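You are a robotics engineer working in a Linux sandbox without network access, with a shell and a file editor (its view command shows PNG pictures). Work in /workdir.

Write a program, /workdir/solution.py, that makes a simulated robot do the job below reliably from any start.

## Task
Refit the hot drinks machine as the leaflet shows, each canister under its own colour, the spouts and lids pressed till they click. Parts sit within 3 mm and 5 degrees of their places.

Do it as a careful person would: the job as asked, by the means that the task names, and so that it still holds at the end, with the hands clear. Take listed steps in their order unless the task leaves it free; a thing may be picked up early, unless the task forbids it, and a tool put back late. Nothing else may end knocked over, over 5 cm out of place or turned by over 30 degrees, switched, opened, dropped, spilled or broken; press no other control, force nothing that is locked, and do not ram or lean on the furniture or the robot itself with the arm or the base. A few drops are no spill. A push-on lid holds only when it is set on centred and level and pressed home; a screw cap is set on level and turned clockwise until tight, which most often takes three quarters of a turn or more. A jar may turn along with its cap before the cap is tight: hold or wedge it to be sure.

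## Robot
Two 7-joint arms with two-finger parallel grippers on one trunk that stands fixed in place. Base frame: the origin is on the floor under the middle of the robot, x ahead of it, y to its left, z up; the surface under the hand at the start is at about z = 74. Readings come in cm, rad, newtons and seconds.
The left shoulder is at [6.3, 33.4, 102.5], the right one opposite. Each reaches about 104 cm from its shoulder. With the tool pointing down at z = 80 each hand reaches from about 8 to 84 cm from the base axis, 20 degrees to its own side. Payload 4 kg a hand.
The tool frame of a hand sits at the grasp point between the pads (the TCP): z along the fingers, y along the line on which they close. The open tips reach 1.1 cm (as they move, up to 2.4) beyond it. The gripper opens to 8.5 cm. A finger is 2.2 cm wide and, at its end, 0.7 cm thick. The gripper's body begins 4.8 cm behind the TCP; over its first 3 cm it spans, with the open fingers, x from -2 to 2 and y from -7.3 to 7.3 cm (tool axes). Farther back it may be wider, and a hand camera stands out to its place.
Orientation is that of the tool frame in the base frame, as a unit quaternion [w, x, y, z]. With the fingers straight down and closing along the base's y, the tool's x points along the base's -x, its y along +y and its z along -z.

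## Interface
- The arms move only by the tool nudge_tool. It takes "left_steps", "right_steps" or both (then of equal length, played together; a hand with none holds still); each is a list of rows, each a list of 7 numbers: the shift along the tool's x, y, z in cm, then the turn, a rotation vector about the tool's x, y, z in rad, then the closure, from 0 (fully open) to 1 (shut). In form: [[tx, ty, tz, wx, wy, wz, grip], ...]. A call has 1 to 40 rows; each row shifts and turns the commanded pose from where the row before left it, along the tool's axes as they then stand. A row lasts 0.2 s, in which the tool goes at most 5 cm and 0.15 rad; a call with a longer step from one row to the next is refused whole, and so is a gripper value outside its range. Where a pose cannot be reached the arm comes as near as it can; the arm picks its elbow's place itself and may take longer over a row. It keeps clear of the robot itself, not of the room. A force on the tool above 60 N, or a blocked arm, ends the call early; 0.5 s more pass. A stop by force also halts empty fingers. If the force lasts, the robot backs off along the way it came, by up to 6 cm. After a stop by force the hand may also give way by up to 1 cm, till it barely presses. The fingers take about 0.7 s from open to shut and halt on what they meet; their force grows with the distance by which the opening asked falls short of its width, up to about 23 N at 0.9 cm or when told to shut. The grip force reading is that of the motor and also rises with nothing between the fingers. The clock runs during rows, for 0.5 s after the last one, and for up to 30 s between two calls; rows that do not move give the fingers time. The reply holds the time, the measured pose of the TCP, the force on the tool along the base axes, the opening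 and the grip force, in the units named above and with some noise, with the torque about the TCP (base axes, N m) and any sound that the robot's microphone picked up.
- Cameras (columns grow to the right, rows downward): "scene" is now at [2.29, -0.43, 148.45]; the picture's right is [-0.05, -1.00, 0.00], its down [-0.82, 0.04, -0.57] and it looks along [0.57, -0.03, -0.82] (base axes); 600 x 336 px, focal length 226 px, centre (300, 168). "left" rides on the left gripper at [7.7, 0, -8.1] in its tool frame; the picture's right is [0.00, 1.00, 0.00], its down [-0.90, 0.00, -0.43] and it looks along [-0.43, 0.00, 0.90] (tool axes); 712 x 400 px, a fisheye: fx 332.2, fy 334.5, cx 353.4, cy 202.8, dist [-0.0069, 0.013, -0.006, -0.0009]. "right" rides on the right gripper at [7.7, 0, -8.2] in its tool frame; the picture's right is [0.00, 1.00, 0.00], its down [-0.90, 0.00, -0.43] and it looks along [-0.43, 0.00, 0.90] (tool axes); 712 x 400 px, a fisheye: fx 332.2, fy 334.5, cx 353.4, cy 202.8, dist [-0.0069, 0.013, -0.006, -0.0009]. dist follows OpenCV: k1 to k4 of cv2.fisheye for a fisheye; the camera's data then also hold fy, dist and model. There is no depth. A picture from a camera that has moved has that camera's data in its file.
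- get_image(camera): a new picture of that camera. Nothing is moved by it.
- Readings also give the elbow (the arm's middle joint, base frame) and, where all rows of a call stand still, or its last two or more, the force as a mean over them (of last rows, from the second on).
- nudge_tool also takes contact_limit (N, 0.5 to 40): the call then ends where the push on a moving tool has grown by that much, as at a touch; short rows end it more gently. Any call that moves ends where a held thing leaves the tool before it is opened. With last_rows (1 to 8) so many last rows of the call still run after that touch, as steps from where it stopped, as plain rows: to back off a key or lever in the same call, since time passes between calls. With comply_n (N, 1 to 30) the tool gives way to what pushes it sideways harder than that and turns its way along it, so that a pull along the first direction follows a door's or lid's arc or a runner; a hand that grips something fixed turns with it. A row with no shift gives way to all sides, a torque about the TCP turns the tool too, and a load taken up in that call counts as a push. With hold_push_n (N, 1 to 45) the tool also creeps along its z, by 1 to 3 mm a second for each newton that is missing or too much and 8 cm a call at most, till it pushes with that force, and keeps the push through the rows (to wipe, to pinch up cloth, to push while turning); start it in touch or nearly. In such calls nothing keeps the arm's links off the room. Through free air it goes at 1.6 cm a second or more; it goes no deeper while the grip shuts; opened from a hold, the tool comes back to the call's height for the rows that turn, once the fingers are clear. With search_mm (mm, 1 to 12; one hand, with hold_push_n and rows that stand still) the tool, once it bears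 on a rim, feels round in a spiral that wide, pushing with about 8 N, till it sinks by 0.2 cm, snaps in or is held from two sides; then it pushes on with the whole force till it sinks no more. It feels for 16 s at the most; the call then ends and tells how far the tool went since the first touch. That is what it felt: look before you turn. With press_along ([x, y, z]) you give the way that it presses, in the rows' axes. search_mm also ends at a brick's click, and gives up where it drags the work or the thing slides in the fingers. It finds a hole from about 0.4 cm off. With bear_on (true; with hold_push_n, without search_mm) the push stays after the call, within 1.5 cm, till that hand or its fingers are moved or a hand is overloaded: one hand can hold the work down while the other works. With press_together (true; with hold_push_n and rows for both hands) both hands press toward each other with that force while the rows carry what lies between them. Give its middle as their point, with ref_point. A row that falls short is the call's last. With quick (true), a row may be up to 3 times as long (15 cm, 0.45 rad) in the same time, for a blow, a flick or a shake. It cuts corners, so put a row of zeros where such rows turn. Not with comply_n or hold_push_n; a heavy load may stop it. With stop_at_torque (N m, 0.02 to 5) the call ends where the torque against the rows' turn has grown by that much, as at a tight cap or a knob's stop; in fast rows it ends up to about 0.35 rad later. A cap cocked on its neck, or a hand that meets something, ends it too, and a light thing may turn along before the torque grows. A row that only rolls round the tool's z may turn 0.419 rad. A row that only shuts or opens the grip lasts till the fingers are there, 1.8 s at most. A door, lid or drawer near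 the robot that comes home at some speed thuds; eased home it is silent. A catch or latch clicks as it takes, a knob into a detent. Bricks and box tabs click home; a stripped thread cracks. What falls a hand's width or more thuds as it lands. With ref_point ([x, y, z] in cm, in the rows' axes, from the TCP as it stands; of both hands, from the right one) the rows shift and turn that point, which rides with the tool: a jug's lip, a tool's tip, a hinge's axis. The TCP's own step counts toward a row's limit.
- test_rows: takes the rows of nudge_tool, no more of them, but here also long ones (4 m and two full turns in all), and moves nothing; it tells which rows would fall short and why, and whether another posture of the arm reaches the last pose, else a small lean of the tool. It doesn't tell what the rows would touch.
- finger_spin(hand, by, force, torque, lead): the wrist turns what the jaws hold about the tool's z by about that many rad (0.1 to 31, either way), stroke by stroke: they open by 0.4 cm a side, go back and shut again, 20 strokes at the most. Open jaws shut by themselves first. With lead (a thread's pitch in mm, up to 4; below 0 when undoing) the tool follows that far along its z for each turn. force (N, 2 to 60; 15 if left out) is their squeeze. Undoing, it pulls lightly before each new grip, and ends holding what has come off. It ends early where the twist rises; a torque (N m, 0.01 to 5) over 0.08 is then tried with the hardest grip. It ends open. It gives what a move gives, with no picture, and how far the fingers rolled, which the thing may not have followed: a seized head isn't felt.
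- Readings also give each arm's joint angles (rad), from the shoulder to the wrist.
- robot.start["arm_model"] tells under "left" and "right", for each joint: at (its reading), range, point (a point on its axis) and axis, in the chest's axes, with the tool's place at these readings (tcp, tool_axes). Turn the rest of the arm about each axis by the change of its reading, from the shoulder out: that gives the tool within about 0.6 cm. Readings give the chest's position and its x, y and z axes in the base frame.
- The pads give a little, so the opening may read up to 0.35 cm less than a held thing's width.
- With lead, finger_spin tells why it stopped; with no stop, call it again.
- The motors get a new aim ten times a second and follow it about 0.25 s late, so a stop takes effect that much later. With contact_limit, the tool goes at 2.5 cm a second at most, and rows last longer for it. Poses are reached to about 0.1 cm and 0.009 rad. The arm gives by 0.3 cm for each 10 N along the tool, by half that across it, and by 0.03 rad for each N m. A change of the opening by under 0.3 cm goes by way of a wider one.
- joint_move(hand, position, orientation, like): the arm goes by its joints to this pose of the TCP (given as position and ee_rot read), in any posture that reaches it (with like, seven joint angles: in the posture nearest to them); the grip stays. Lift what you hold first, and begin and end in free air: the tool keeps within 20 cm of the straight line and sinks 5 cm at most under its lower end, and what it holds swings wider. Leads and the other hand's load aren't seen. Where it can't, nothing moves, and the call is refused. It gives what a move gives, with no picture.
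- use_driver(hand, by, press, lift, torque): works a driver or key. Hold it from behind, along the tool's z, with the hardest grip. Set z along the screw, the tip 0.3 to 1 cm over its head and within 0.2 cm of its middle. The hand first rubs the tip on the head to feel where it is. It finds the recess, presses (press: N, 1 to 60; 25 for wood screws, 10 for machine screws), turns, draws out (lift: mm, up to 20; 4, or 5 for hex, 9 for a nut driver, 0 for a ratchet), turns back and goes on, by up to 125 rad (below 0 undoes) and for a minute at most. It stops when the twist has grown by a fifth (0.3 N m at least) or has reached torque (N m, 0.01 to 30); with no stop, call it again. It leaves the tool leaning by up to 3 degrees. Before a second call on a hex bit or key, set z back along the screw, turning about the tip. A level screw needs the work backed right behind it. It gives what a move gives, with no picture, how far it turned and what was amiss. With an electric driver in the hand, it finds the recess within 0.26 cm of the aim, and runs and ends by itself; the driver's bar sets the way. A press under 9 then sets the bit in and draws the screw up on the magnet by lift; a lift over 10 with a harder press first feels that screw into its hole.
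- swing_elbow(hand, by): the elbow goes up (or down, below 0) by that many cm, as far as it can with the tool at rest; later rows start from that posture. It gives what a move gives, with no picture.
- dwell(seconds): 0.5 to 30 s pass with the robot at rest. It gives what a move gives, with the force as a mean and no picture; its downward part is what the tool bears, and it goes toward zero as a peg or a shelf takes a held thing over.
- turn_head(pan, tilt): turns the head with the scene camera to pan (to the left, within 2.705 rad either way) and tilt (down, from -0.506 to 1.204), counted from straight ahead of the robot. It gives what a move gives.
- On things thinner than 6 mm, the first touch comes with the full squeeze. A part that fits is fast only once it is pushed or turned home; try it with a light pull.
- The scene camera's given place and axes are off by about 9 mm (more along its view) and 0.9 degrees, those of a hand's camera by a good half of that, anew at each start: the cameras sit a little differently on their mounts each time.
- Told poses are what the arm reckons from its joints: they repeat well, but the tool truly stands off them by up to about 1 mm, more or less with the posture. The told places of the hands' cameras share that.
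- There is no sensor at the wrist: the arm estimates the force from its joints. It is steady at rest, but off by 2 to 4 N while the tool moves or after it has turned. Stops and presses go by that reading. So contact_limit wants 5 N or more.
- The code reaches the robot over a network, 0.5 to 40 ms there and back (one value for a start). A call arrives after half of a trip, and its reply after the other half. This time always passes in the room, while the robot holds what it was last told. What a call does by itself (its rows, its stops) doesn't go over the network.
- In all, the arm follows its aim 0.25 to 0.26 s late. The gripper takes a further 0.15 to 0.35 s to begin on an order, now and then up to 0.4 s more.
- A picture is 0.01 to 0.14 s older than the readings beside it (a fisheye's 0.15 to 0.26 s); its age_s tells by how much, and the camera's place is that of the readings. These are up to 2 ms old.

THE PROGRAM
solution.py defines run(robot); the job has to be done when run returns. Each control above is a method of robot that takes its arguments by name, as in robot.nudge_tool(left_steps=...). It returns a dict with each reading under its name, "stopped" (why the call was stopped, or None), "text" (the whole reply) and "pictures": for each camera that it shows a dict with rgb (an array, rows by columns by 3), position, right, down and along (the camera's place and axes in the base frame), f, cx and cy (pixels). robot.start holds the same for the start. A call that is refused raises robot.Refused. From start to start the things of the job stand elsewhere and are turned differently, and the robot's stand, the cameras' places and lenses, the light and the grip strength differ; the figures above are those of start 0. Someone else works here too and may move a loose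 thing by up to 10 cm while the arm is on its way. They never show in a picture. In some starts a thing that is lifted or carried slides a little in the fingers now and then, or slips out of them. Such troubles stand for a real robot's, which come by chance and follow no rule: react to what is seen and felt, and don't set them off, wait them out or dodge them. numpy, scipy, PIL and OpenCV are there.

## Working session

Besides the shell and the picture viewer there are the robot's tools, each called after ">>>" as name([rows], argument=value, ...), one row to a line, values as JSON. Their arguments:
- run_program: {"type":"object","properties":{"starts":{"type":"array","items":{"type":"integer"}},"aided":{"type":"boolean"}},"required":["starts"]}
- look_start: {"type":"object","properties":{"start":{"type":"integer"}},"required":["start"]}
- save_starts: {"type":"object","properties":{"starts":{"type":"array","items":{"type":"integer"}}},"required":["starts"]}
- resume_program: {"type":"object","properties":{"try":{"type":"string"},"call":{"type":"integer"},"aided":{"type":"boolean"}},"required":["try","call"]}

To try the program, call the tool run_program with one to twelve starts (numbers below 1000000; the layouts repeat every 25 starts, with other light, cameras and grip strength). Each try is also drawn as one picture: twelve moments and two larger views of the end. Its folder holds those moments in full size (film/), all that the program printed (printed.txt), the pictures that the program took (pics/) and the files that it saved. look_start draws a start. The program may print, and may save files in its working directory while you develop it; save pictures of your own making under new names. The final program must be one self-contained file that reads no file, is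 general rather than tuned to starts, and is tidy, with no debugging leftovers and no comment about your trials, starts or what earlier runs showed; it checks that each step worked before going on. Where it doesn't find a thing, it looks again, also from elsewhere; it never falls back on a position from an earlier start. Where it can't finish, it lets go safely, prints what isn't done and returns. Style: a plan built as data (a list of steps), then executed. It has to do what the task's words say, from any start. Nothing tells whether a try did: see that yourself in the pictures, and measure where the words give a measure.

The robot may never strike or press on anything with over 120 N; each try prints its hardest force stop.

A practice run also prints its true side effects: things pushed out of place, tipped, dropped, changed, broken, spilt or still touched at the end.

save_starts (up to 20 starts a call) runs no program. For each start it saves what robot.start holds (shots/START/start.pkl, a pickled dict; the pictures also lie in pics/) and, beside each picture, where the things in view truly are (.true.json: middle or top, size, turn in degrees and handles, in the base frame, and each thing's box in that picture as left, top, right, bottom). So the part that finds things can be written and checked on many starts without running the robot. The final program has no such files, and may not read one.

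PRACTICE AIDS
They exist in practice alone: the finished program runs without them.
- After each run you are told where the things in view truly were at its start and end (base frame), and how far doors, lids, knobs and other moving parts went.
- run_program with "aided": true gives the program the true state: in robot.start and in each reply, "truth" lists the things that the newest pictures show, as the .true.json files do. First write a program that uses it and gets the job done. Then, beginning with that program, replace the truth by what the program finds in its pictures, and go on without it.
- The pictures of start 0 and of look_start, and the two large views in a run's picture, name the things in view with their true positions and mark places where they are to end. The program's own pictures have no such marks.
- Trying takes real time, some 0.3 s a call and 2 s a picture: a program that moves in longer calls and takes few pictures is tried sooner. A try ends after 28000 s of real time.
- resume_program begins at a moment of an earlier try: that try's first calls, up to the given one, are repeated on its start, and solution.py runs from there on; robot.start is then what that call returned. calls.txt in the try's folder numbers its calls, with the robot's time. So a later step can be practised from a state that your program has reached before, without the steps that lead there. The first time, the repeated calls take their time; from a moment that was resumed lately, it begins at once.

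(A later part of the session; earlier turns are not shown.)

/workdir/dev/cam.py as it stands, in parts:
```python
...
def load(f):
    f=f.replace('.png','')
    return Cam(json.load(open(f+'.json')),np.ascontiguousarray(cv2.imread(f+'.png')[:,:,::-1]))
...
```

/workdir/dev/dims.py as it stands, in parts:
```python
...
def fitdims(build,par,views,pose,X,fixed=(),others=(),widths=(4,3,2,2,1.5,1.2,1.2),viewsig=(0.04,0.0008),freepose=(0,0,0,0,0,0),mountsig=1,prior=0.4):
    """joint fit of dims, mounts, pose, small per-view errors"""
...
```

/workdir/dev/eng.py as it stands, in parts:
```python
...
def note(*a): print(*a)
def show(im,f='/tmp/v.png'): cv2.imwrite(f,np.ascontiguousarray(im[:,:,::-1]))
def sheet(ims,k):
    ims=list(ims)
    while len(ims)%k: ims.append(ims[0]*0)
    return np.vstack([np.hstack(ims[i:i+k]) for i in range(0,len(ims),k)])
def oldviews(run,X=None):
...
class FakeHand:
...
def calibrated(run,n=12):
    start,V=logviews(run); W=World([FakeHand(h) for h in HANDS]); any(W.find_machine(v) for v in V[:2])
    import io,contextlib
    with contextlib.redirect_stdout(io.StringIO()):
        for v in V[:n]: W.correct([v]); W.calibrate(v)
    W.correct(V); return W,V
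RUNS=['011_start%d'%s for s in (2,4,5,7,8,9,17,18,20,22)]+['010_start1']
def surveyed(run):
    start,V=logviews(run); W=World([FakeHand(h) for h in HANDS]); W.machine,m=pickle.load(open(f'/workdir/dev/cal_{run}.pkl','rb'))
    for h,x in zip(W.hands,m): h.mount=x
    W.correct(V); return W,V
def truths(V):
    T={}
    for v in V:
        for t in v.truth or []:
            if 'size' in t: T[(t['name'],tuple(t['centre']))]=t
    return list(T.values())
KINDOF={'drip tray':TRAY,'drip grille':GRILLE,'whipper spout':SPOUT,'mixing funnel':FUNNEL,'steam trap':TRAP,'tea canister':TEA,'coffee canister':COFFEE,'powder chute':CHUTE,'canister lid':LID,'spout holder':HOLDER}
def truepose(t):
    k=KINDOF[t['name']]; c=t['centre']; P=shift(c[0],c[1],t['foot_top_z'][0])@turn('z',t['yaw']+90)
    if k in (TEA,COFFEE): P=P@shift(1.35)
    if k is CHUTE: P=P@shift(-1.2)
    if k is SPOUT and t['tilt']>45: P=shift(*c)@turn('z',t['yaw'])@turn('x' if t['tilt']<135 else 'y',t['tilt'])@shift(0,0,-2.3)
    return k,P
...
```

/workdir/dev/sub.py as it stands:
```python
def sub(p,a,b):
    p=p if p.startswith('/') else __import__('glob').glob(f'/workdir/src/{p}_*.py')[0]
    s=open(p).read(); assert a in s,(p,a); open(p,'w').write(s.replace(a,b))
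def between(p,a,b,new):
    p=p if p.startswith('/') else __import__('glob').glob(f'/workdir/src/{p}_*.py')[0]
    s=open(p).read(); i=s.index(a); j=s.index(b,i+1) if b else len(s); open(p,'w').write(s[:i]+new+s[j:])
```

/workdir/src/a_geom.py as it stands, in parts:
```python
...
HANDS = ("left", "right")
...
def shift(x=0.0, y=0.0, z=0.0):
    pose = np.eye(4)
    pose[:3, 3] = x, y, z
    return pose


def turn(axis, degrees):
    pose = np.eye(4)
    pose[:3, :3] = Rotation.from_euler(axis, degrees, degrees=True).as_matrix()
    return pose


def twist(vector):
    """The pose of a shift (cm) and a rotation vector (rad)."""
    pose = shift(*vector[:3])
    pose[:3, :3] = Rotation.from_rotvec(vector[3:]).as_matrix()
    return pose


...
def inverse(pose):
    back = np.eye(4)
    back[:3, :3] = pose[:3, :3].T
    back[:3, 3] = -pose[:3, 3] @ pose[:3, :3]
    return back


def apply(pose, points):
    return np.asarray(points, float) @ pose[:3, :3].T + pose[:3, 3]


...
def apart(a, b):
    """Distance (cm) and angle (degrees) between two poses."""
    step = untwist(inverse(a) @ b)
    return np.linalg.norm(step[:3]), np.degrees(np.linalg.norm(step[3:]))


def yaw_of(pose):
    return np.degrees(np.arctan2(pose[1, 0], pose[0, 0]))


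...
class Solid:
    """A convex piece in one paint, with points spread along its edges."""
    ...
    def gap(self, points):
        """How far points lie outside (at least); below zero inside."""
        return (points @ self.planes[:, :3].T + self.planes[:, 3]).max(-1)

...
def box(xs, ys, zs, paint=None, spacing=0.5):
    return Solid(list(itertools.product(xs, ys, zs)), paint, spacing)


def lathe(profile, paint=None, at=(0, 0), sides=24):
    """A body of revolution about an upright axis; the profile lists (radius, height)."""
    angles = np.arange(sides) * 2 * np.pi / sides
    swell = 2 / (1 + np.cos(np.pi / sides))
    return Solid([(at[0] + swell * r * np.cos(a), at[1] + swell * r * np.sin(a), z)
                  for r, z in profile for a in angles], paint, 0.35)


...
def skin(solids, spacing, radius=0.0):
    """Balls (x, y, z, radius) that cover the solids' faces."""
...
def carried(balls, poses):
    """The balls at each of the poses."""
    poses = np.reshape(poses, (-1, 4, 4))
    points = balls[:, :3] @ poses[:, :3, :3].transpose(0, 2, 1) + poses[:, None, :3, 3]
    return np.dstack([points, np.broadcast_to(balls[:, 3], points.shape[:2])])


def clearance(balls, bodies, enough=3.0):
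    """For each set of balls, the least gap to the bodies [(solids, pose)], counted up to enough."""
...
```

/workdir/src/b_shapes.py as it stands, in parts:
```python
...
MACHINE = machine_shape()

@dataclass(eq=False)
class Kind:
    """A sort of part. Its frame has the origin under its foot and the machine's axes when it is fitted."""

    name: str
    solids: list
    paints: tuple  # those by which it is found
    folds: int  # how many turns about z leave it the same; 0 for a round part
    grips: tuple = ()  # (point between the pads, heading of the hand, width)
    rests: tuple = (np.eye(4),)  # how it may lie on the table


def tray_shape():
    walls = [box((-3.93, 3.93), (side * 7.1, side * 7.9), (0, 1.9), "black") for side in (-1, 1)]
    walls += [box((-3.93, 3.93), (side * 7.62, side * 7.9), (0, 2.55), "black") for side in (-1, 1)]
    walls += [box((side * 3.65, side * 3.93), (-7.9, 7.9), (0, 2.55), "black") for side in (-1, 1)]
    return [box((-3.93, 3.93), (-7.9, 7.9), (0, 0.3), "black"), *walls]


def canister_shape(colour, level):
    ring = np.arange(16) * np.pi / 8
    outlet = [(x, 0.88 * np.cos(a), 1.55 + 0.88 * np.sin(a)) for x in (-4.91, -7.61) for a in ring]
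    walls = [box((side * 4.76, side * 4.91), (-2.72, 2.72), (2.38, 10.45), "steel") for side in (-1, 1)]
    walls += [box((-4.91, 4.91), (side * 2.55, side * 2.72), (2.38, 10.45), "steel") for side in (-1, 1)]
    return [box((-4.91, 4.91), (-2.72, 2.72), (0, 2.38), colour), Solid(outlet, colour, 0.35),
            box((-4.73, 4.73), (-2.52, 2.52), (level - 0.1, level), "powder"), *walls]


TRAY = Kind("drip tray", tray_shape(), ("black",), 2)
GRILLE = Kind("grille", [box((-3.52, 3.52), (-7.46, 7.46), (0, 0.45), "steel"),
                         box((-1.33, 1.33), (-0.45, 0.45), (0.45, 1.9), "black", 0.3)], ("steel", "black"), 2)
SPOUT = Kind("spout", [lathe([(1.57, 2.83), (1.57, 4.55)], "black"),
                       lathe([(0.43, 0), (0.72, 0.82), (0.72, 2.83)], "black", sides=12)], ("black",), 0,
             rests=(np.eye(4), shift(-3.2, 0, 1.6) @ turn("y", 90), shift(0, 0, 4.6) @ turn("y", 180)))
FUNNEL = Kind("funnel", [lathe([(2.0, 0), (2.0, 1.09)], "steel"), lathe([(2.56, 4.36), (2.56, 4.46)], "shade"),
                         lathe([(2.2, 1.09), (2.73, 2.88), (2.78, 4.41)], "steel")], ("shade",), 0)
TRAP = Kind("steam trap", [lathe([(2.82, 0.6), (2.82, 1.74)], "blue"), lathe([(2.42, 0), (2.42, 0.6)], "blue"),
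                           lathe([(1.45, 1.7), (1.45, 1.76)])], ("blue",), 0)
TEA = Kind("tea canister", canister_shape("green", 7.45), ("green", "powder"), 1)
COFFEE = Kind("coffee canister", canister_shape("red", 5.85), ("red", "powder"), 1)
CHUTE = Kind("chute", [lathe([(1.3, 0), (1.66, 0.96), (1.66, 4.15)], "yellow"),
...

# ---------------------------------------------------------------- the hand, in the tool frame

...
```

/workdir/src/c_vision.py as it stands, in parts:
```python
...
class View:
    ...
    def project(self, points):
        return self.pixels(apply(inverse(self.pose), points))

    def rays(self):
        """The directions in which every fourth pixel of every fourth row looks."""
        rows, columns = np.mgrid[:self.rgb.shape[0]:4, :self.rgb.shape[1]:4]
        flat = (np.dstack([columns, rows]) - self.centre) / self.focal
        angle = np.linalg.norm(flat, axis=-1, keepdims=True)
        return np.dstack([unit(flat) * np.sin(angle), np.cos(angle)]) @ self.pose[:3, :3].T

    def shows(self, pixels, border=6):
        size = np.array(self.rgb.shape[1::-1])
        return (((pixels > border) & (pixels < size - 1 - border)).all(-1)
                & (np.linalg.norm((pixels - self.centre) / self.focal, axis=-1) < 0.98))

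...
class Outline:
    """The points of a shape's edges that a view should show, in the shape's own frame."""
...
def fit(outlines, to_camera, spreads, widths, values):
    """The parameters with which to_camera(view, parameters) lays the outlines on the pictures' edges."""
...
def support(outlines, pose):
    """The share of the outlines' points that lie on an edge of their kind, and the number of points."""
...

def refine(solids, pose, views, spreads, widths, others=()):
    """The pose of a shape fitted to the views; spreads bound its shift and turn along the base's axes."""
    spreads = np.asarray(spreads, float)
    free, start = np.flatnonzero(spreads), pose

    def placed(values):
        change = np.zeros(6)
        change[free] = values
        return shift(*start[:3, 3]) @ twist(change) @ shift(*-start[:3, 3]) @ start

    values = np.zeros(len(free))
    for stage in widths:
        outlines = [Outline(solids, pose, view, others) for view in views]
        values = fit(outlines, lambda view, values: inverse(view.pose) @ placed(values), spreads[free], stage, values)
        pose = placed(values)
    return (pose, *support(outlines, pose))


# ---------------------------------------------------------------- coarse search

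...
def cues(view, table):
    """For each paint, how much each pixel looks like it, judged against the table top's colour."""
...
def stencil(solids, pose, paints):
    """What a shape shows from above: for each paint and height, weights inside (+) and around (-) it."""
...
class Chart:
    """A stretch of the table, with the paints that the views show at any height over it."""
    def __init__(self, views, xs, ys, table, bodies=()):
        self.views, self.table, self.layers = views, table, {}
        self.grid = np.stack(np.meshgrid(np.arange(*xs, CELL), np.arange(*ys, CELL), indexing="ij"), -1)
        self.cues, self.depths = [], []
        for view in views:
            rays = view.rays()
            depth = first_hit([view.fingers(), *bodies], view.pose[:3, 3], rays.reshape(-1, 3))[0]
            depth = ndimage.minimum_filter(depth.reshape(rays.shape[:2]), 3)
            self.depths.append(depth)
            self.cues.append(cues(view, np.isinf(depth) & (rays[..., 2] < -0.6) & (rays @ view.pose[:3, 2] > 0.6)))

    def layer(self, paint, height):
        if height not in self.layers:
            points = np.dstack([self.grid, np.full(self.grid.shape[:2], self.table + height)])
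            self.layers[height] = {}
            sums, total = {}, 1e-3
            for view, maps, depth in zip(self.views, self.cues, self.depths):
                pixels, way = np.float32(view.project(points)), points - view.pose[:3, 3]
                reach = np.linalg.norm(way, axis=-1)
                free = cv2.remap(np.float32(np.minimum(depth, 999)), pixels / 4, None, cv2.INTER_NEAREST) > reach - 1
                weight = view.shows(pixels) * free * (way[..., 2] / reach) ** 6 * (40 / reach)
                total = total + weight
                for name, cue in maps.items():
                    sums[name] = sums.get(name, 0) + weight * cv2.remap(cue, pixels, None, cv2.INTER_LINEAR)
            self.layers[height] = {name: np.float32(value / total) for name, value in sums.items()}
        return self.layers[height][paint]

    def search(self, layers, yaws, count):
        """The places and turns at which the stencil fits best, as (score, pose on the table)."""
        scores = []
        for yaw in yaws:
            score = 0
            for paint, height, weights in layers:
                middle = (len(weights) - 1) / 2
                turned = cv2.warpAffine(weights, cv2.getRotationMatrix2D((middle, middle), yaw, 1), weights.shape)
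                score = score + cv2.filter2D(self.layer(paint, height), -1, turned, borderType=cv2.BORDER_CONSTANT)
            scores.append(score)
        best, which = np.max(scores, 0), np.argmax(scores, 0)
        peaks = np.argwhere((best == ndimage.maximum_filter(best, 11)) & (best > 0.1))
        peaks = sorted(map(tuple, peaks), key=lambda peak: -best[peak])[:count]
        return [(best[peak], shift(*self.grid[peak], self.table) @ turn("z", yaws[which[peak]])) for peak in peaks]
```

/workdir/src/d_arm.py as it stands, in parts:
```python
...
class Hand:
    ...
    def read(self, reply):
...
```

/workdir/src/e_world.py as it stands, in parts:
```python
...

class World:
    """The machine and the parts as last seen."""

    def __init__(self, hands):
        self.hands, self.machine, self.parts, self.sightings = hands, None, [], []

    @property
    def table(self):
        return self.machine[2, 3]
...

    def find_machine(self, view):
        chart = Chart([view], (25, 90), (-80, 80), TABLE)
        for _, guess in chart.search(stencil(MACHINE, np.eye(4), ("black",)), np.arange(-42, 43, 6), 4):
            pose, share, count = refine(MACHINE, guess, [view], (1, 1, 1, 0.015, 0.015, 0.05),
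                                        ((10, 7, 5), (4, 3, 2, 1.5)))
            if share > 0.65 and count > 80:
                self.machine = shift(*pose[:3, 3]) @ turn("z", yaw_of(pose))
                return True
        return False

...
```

```bash
cd /workdir/dev && export OMP_NUM_THREADS=1 && cat > t.py <<'E'
from dims import *
X=pickle.load(open('cal0c.pkl','rb'))[0]
V=oldviews('006_start0'); V5=oldviews('005_start0')
sel=lambda *n:[v for v in V if v.name in n]
ims=[]
for v in sel('lid')[:3]+sel('tray')[:3]+sel('chute')[:3]:
    im=(255*(v.rgb/255.)**0.5).astype(np.uint8)[::-1,::-1]
    ims.append(cv2.resize(im[60:340,200:520],None,fx=2,fy=2,interpolation=cv2.INTER_CUBIC))
show(sheet(ims,3))
def lid(l,w,z0,z1,a,b,h): return [box((-l,l),(-w,w),(z0,z1),'black'),box((-l+.5,l-.5),(-w+.5,w-.5),(0,z0),'black'),box((-a,a),(-b,b),(z1,h),'case',0.25)]
fitdims(lid,dict(l=5.06,w=2.88,z0=.8,z1=1,a=2,b=.65,h=2.5),sel('lid')+sel('can')[:2],shift(40.1,27.9,74)@turn('z',74),X,freepose=(.5,.5,0,0,0,.03),mountsig=1e-4,widths=(5,4,3,2,2,1.5,1.5),prior=.3)
E
python3 t.py
```

```text
l=5.07, w=2.89, z0=0.88±0.04, z1=1.00±0.03, a=2.19, b=0.52, h=2.33
pose [40.046 27.842 74.   ] [-0.    0.   74.22] res 0.17 viewerr [0.024 0.02  0.013 0.    0.    0.   ]
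```

View /tmp/v.png

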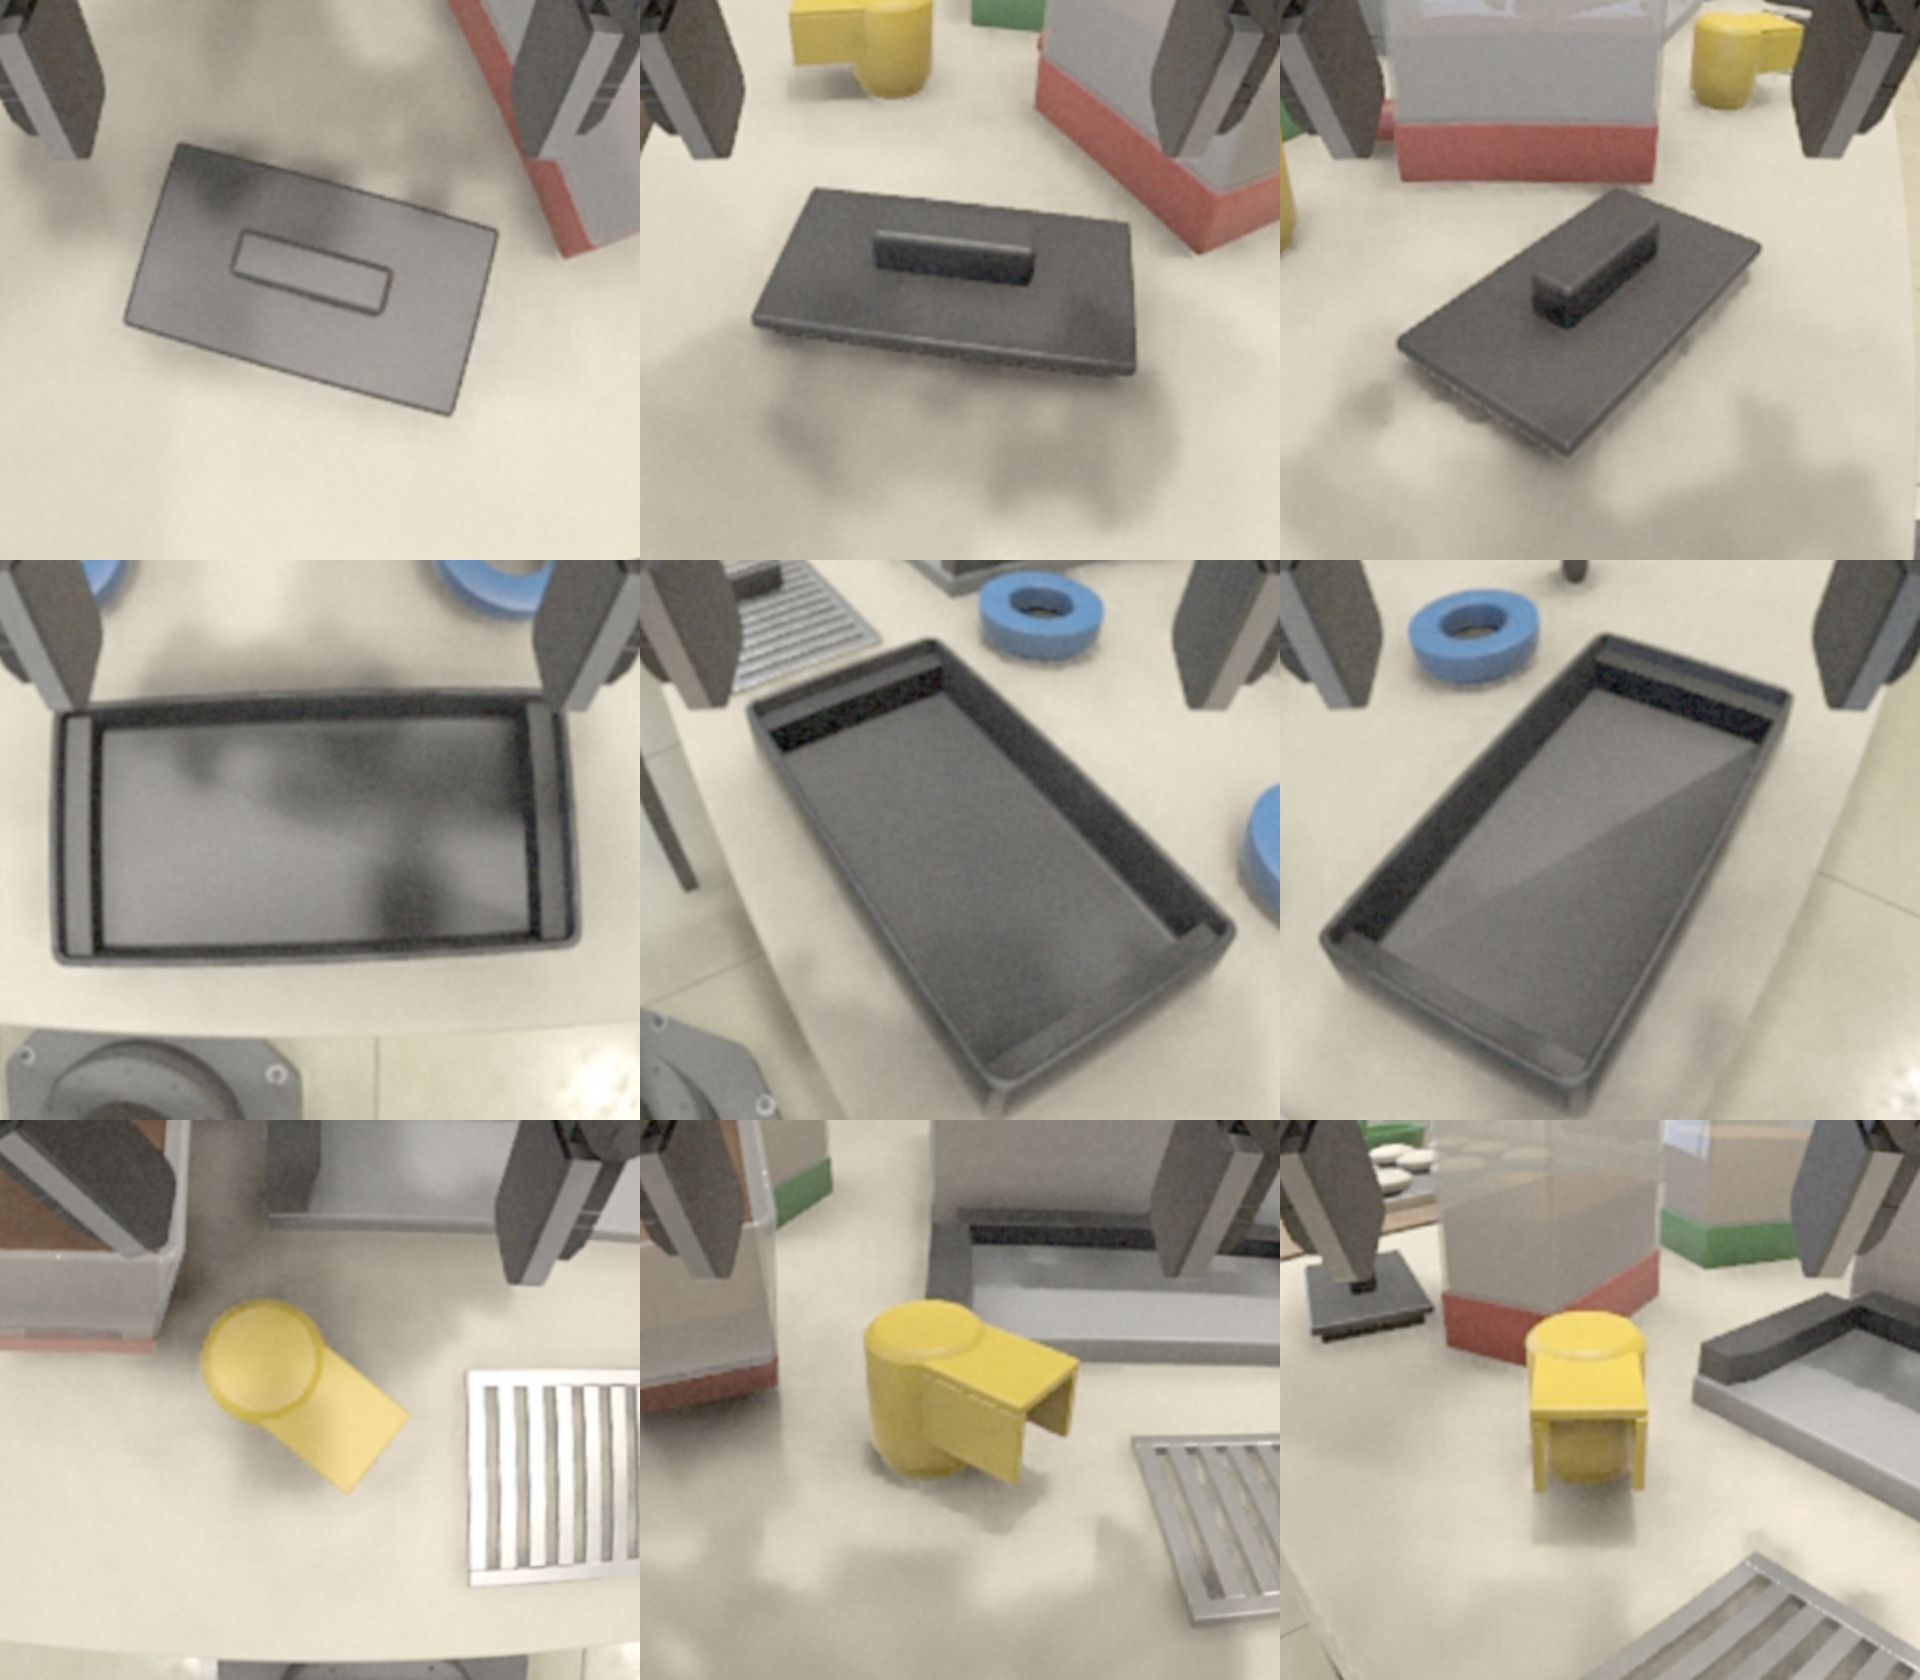

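```bash
cd /workdir/dev && export OMP_NUM_THREADS=1 && cat > e1.py <<'E'
from sub import *
between('b','@dataclass(eq=False)\nclass Kind','# ---------------------------------------------------------------- the hand','''@dataclass(eq=False)
class Kind:
    """A sort of part. Its frame has the origin under its foot, and the machine's axes once it is fitted."""

    name: str
    solids: list
    paints: tuple  # those by which it is found
    folds: int  # how many turns about z leave it the same; 0 for a round part
    grips: tuple = ()  # (point between the pads, heading of the hand, width, dislike)
    rests: tuple = (np.eye(4),)  # the ways in which it may lie on the table

    @functools.cached_property
    def balls(self):
        return skin(self.solids, 0.9)

    @functools.cached_property
    def symmetries(self):
        return np.array([turn("z", angle) for angle in np.arange(0, 360, 360 / (self.folds or 24))])

    def yaws(self, pose):
        """The turns on the table that make a difference."""
        folds = self.folds if abs(pose[2, 2]) > 0.95 else 1
        return np.arange(0, 360 / folds, 10) if folds else [0]

    def misfit(self, pose, seat):
        """How far (cm, degrees) a pose is from a seat."""
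        distance, angle = min((apart(pose, seat @ symmetry) for symmetry in self.symmetries), key=lambda gap: gap[1])
        return distance, angle if self.folds else np.degrees(np.arccos(min(1, pose[:3, 2] @ seat[:3, 2])))


def tray_shape():
    walls = [box((-3.93, 3.93), (side * 6.9, side * 7.9), (0, 1.9), "black") for side in (-1, 1)]
    walls += [box((-3.93, 3.93), (side * 7.62, side * 7.9), (0, 2.55), "black") for side in (-1, 1)]
    walls += [box((side * 3.65, side * 3.93), (-7.9, 7.9), (0, 2.55), "black") for side in (-1, 1)]
    return [box((-3.93, 3.93), (-7.9, 7.9), (0, 0.3), "black"), *walls]


def canister_kind(name, colour, level):
    ring = np.arange(16) * np.pi / 8
    outlet = [(x, 0.88 * np.cos(a), 1.55 + 0.88 * np.sin(a)) for x in (-4.91, -7.61) for a in ring]
    solids = [box((-4.91, 4.91), (-2.72, 2.72), (0, 2.38), colour), Solid(outlet, colour, 0.2),
              box((-4.73, 4.73), (-2.52, 2.52), (level - 0.1, level), "powder")]
    for side in (-1, 1):
        solids += [box((side * 4.76, side * 4.91), (-2.72, 2.72), (2.38, 10.45), "steel"),
                   box((-4.91, 4.91), (side * 2.55, side * 2.72), (2.38, 10.45), "steel")]
    grips = [((x, 0, 9.0), 0, 5.5, abs(x) / 3) for x in (0, -2.5, 2.5)]
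    grips += [((x, 0, 9.3), 90, 0.2, 2.5) for x in (-4.83, 4.83)]
    return Kind(name, solids, (colour, "powder"), 1, grips)


TRAY = Kind("drip tray", tray_shape(), ("black",), 2, [((-3.79, 0, 2.1), 90, 0.3, 0)])
GRILLE = Kind("grille", [box((-3.52, 3.52), (-7.46, 7.46), (0, 0.45), "steel"),
                         box((-1.33, 1.33), (-0.45, 0.45), (0.45, 1.9), "black", 0.3)], ("steel", "black"), 2,
              [((0, 0, 1.5), 0, 0.9, 0), ((-0.4, 0, 1.5), 0, 0.9, 0.2)])
SPOUT = Kind("spout", [lathe([(1.57, 2.83), (1.57, 4.55)], "black"),
                       lathe([(0.43, 0), (0.72, 0.82), (0.72, 2.83)], "black", sides=12)], ("black",), 0,
             [((0, 0, 3.8), 0, 3.2, 0), ((0, 0, 3.3), 0, 3.2, 0.4)],
             (np.eye(4), shift(-3.2, 0, 1.6) @ turn("y", 90), shift(0, 0, 4.6) @ turn("y", 180)))
FUNNEL = Kind("funnel", [lathe([(2.0, 0), (2.0, 1.09)], "steel"), lathe([(2.56, 4.36), (2.56, 4.46)], "shade"),
                         lathe([(2.2, 1.09), (2.73, 2.88), (2.78, 4.41)], "steel")], ("shade",), 0,
              [((0, 0, 3.7), 0, 5.6, 0)])
TRAP = Kind("steam trap", [lathe([(2.82, 0.6), (2.82, 1.74)], "blue"), lathe([(2.42, 0), (2.42, 0.6)], "blue"),
                           lathe([(1.45, 1.7), (1.45, 1.76)])], ("blue",), 0, [((0, 0, 1.4), 0, 5.7, 0)])
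TEA = canister_kind("tea canister", "green", 7.45)
COFFEE = canister_kind("coffee canister", "red", 5.85)
CHUTE = Kind("chute", [lathe([(1.3, 0), (1.66, 0.96), (1.66, 4.0), (1.45, 4.35)], "yellow"),
                       box((0, 3.97), (-1.36, 1.36), (3.93, 4.13), "yellow"),
                       *(box((0, 3.97), (side * 1.16, side * 1.36), (1.9, 4.13), "yellow") for side in (-1, 1))],
             ("yellow",), 1, [((0, 0, 3.3), 0, 3.4, 0), ((1.15, 0, 3.3), 90, 5.65, 1.5)])
LID = Kind("lid", [box((-5.06, 5.06), (-2.88, 2.88), (0.75, 1.02), "black"),
                   box((-4.6, 4.6), (-2.4, 2.4), (0, 0.75), "black"),
                   box((-2.25, 2.25), (-0.65, 0.65), (1.02, 2.45), "black")], ("black",), 2,
           [((0, 0, 1.95), 0, 1.4, 0), ((0, 0, 1.95), 90, 4.55, 1.5)])
HOLDER = Kind("spout holder", [box((-2.31, 2.31), (-6.75, 6.75), (0, 0.26), "teal"),
                               *(lathe([(1.33, 0.26), (1.33, 3.28)], "teal", (0, y)) for y in (-4.5, 4.5))],
              ("teal",), 2)

''')
between('c','def refine(','# ---------------------------------------------------------------- coarse','''def refine(solids, pose, views, spreads, widths, others=(), frame=None):
    """A shape's pose fitted to the views, with its support; spreads bound the shift and turn in the frame."""
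    spreads = np.asarray(spreads, float)
    frame = shift(*pose[:3, 3]) if frame is None else frame
    free, start = np.flatnonzero(spreads), inverse(frame) @ pose

    def placed(values):
        change = np.zeros(6)
        change[free] = values
        return frame @ twist(change) @ start

    values = np.zeros(len(free))
    for stage in widths:
        outlines = [Outline(solids, pose, view, others) for view in views]
        values = fit(outlines, lambda view, values: inverse(view.pose) @ placed(values), spreads[free], stage, values)
        pose = placed(values)
    return (pose, *support(outlines, pose))


''')
sub('c','''            self.depths.append(depth)
            self.cues.append(cues(view, np.isinf(depth) & (rays[..., 2] < -0.6) & (rays @ view.pose[:3, 2] > 0.6)))
''','''            bare = np.isinf(depth) & (rays[..., 2] < -0.6) & (rays @ view.pose[:3, 2] > 0.6)
            if bare.sum() > 200:
                self.views.append((view, cues(view, bare), np.float32(np.minimum(depth, 999))))
''')
sub('c','''        self.views, self.table, self.layers = views, table, {}
''','''        self.views, self.table, self.layers = [], table, {}
''')
sub('c','''        self.cues, self.depths = [], []
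''','')
between('c','    def layer(self','    def search','''    def layer(self, paint, height):
        if height not in self.layers:
            points = np.dstack([self.grid, np.full(self.grid.shape[:2], self.table + height)])
            sums, total = {}, np.full(points.shape[:2], 1e-3)
            for view, maps, depth in self.views:
                pixels, way = np.float32(view.project(points)), points - view.pose[:3, 3]
                reach = np.linalg.norm(way, axis=-1)
                free = cv2.remap(depth, pixels / 4, None, cv2.INTER_NEAREST) > reach - 1
                weight = view.shows(pixels) * free * (way[..., 2] / reach) ** 6 * (40 / reach)
                total += weight
                for name, cue in maps.items():
                    sums[name] = sums.get(name, 0) + weight * cv2.remap(cue, pixels, None, cv2.INTER_LINEAR)
            self.layers[height] = {name: np.float32(value / total) for name, value in sums.items()}
        return self.layers[height].get(paint, np.zeros(self.grid.shape[:2], np.float32))

''')
between('e','class World','    def find_machine','''@dataclass(eq=False)
class Part:
    kind: Kind
    pose: np.ndarray = None  # None while it is held or not found
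    step: object = None  # the step that it has completed


class World:
    """The machine and the parts as last seen."""

    def __init__(self, hands, kinds):
        self.hands, self.machine, self.sightings = hands, None, []
        self.parts = [Part(kind) for kind in kinds]

    @property
    def table(self):
        return self.machine[2, 3]

    def bodies(self, *without):
        """The machine and the parts that are neither held nor lost, as (solids, pose)."""
        return [(MACHINE, self.machine)] + [(part.kind.solids, part.pose) for part in self.parts
                                            if part.pose is not None and part not in without]

''')
s=open('/workdir/src/e_world.py').read()
s+='''
    def has_room(self, kind, pose, *without):
        """Whether a part could be there without lying in another thing."""
        nests = [part for part in self.parts if {part.kind, kind} == {SPOUT, HOLDER}]
        return clearance(carried(kind.balls, pose), self.bodies(*without, *nests))[0] > -0.5

    def settle(self, kind, pose, views, *without):
        """The pose, near the given one, of a part that rests on something level; with its support."""
        spreads = (0.6, 0.6, 0.3 * (kind is SPOUT), 0, 0, 0.12 * (len(kind.yaws(pose)) > 1))
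        guesses = [pose, pose @ turn("z", 180)] if kind in (TEA, COFFEE) else [pose]
        fits = [refine(kind.solids, guess, views, spreads, ((8, 6), (4, 3, 2, 1.5)), self.bodies(*without))
                for guess in guesses]
        return max(fits, key=lambda found: found[1] + 0.02 * (found is fits[0]))

    def find_parts(self, parts, views, middle, reach):
        """Looks for the parts on the table within reach (x, y) of the middle, and notes where they are."""
        for _ in range(2):
            missing = [part for part in parts if part.pose is None]
            if not missing:
                return
            chart = Chart(views, *np.c_[middle[:2] - reach, middle[:2] + reach], self.table, self.bodies())
            found = []
            for kind in dict.fromkeys(part.kind for part in missing):
                for rest in kind.rests:
                    peaks = chart.search(stencil(kind.solids, rest, kind.paints), kind.yaws(rest), 12)
                    guesses = [pose @ rest for score, pose in peaks
                               if score > 0.22 and self.has_room(kind, pose @ rest)]
                    found += [(kind, *self.settle(kind, guess, views)) for guess in guesses[:5]]
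            for kind, pose, share, count in sorted(found, key=lambda fit: -fit[2]):
                part = next((part for part in missing if part.kind is kind and part.pose is None), None)
                if part and share > 0.62 + 4 / max(count, 1) and self.has_room(kind, pose):
                    part.pose = pose
                    note("found", kind.name, np.round(pose[:3, 3], 2), round(yaw_of(pose)), round(pose[2, 2], 1), round(share, 2), count)  # dev
            if all(part.pose is None for part in missing):
                return
'''
open('/workdir/src/e_world.py','w').write(s)
sub('/workdir/dev/eng.py','World([FakeHand(h) for h in HANDS])','World([FakeHand(h) for h in HANDS],[HOLDER,TRAY,GRILLE,TEA,COFFEE]+[SPOUT,FUNNEL,TRAP,CHUTE,LID]*2)')
E
python3 e1.py; cat > det.py <<'E'
from eng import *
import time,io,contextlib
def run1(r):
    W,V=surveyed(r); t0=time.time(); f=io.StringIO()
    with contextlib.redirect_stdout(f): W.find_parts(W.parts,V,apply(W.machine,(8,-3,0)),(35,50))
    T=[truepose(t) for t in truths(V) if t['name'] in KINDOF]; out=[r]
    shares={(l.split('[')[0][6:].strip(),l.split('[')[1].split(']')[0]):l.split()[-2] for l in f.getvalue().splitlines()}
    for p in W.parts:
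        if p.pose is None: out.append(p.kind.name[:4]+' MISSING'); continue
        d=min([p.kind.misfit(p.pose,q) for k,q in T if k is p.kind],default=(9,9))
        out.append(f'{p.kind.name[:3]} {d[0]:.2f}'+(f'/{d[1]:.0f}!!' if d[1]>2.5 else ''))
    return ' '.join(out)+f' min {min(shares.values())} {time.time()-t0:.0f}s'
from multiprocessing import Pool
for o in Pool(2).map(run1,sys.argv[1:] or RUNS): print(o)
E
python3 det.py
```

```text
011_start2 spo 0.17 dri 0.14 gri 0.16 tea 0.16 cof 0.13 spo 0.25 fun 0.25 ste 0.11 chu 0.17 lid 0.11 spo 0.21 fun 0.12 ste 0.22 chu 0.13 lid 0.15 min 0.72 17s
011_start4 spo 0.08 dri 0.08 gri 0.02 tea 0.11 cof 0.10 spo 0.05 fun 0.07 ste 0.07 chu 0.07 lid 0.18 spo 0.11 fun 0.04 ste 0.09 chu 0.17 lid 0.21 min 0.75 19s
011_start5 spo 0.17 dri 0.09 gri 0.11 tea  MISSING cof 0.11 spo 0.08 fun 0.12 ste 0.10 chu 0.06 lid 0.12 spo 0.14 fun 0.07 ste 0.18 chu 0.13 lid 0.17 min 0.68 22s
011_start7 spo 0.07 dri 0.07 gri 0.13 tea 0.10 cof 0.15 spo 0.13 fun 0.08 ste 0.07 chu 0.19 lid 0.13 spo 0.13 fun 0.20 ste 0.08 chu 0.15 lid 0.16 min 0.74 18s
011_start8 spo 0.04 dri 0.10 gri 0.05 tea 0.11 cof 0.16 spo 0.12 fun 0.14 ste 0.09 chu 0.13 lid 0.11 spo 4.78/180!! fun 0.15 ste 0.07 chu 0.19 lid 0.22 min 0.78 17s
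011_start9 spo 0.19 dri 0.12 gri 0.13 tea 0.15 cof 0.14 spo 0.13 fun 0.06 ste 0.16 chu 0.16 lid 0.14 spo 0.20 fun 0.09 ste 0.09 chu 0.13 lid 0.24 min 0.77 17s
011_start17 spo 0.09 dri 0.13 gri 0.22 tea 0.20 cof 0.22 spo 0.13 fun 0.21 ste 0.12 chu 0.20 lid 0.16 spo 0.11 fun 0.09 ste 0.15 chu 0.28 lid 0.16 min 0.73 16s
011_start18 spo 0.05 dri 0.09 gri 0.09 tea 0.03 cof 0.06 spo 0.12 fun 0.12 ste 0.09 chu 0.08 lid 0.06 spo 0.11 fun 0.07 ste 0.03 chu 0.05 lid 0.08 min 0.72 17s
011_start20 spo 0.07 dri 0.11 gri 0.07 tea 0.07 cof 0.09 spo 0.17 fun 0.12 ste 0.08 chu 0.08 lid 0.11 spo 0.18 fun 0.16 ste 0.09 chu 0.11 lid 0.07 min 0.75 17s
011_start22 spo 0.06 dri 0.11 gri 0.08 tea 0.01 cof 0.03 spo 0.13 fun 0.22 ste 0.04 chu 0.13 lid 0.11 spo 4.55/179!! fun 0.07 ste 0.06 chu 0.19 lid 0.05 min 0.77 18s
010_start1 spo 0.15 dri 0.10 gri 0.15 tea 0.13 cof 0.13 spo 0.14 fun 0.17 ste 0.15 chu 0.18 lid 0.13 spo 0.12 fun 0.08 ste 0.15 chu 0.14 lid 0.15 min 0.77 14s
```

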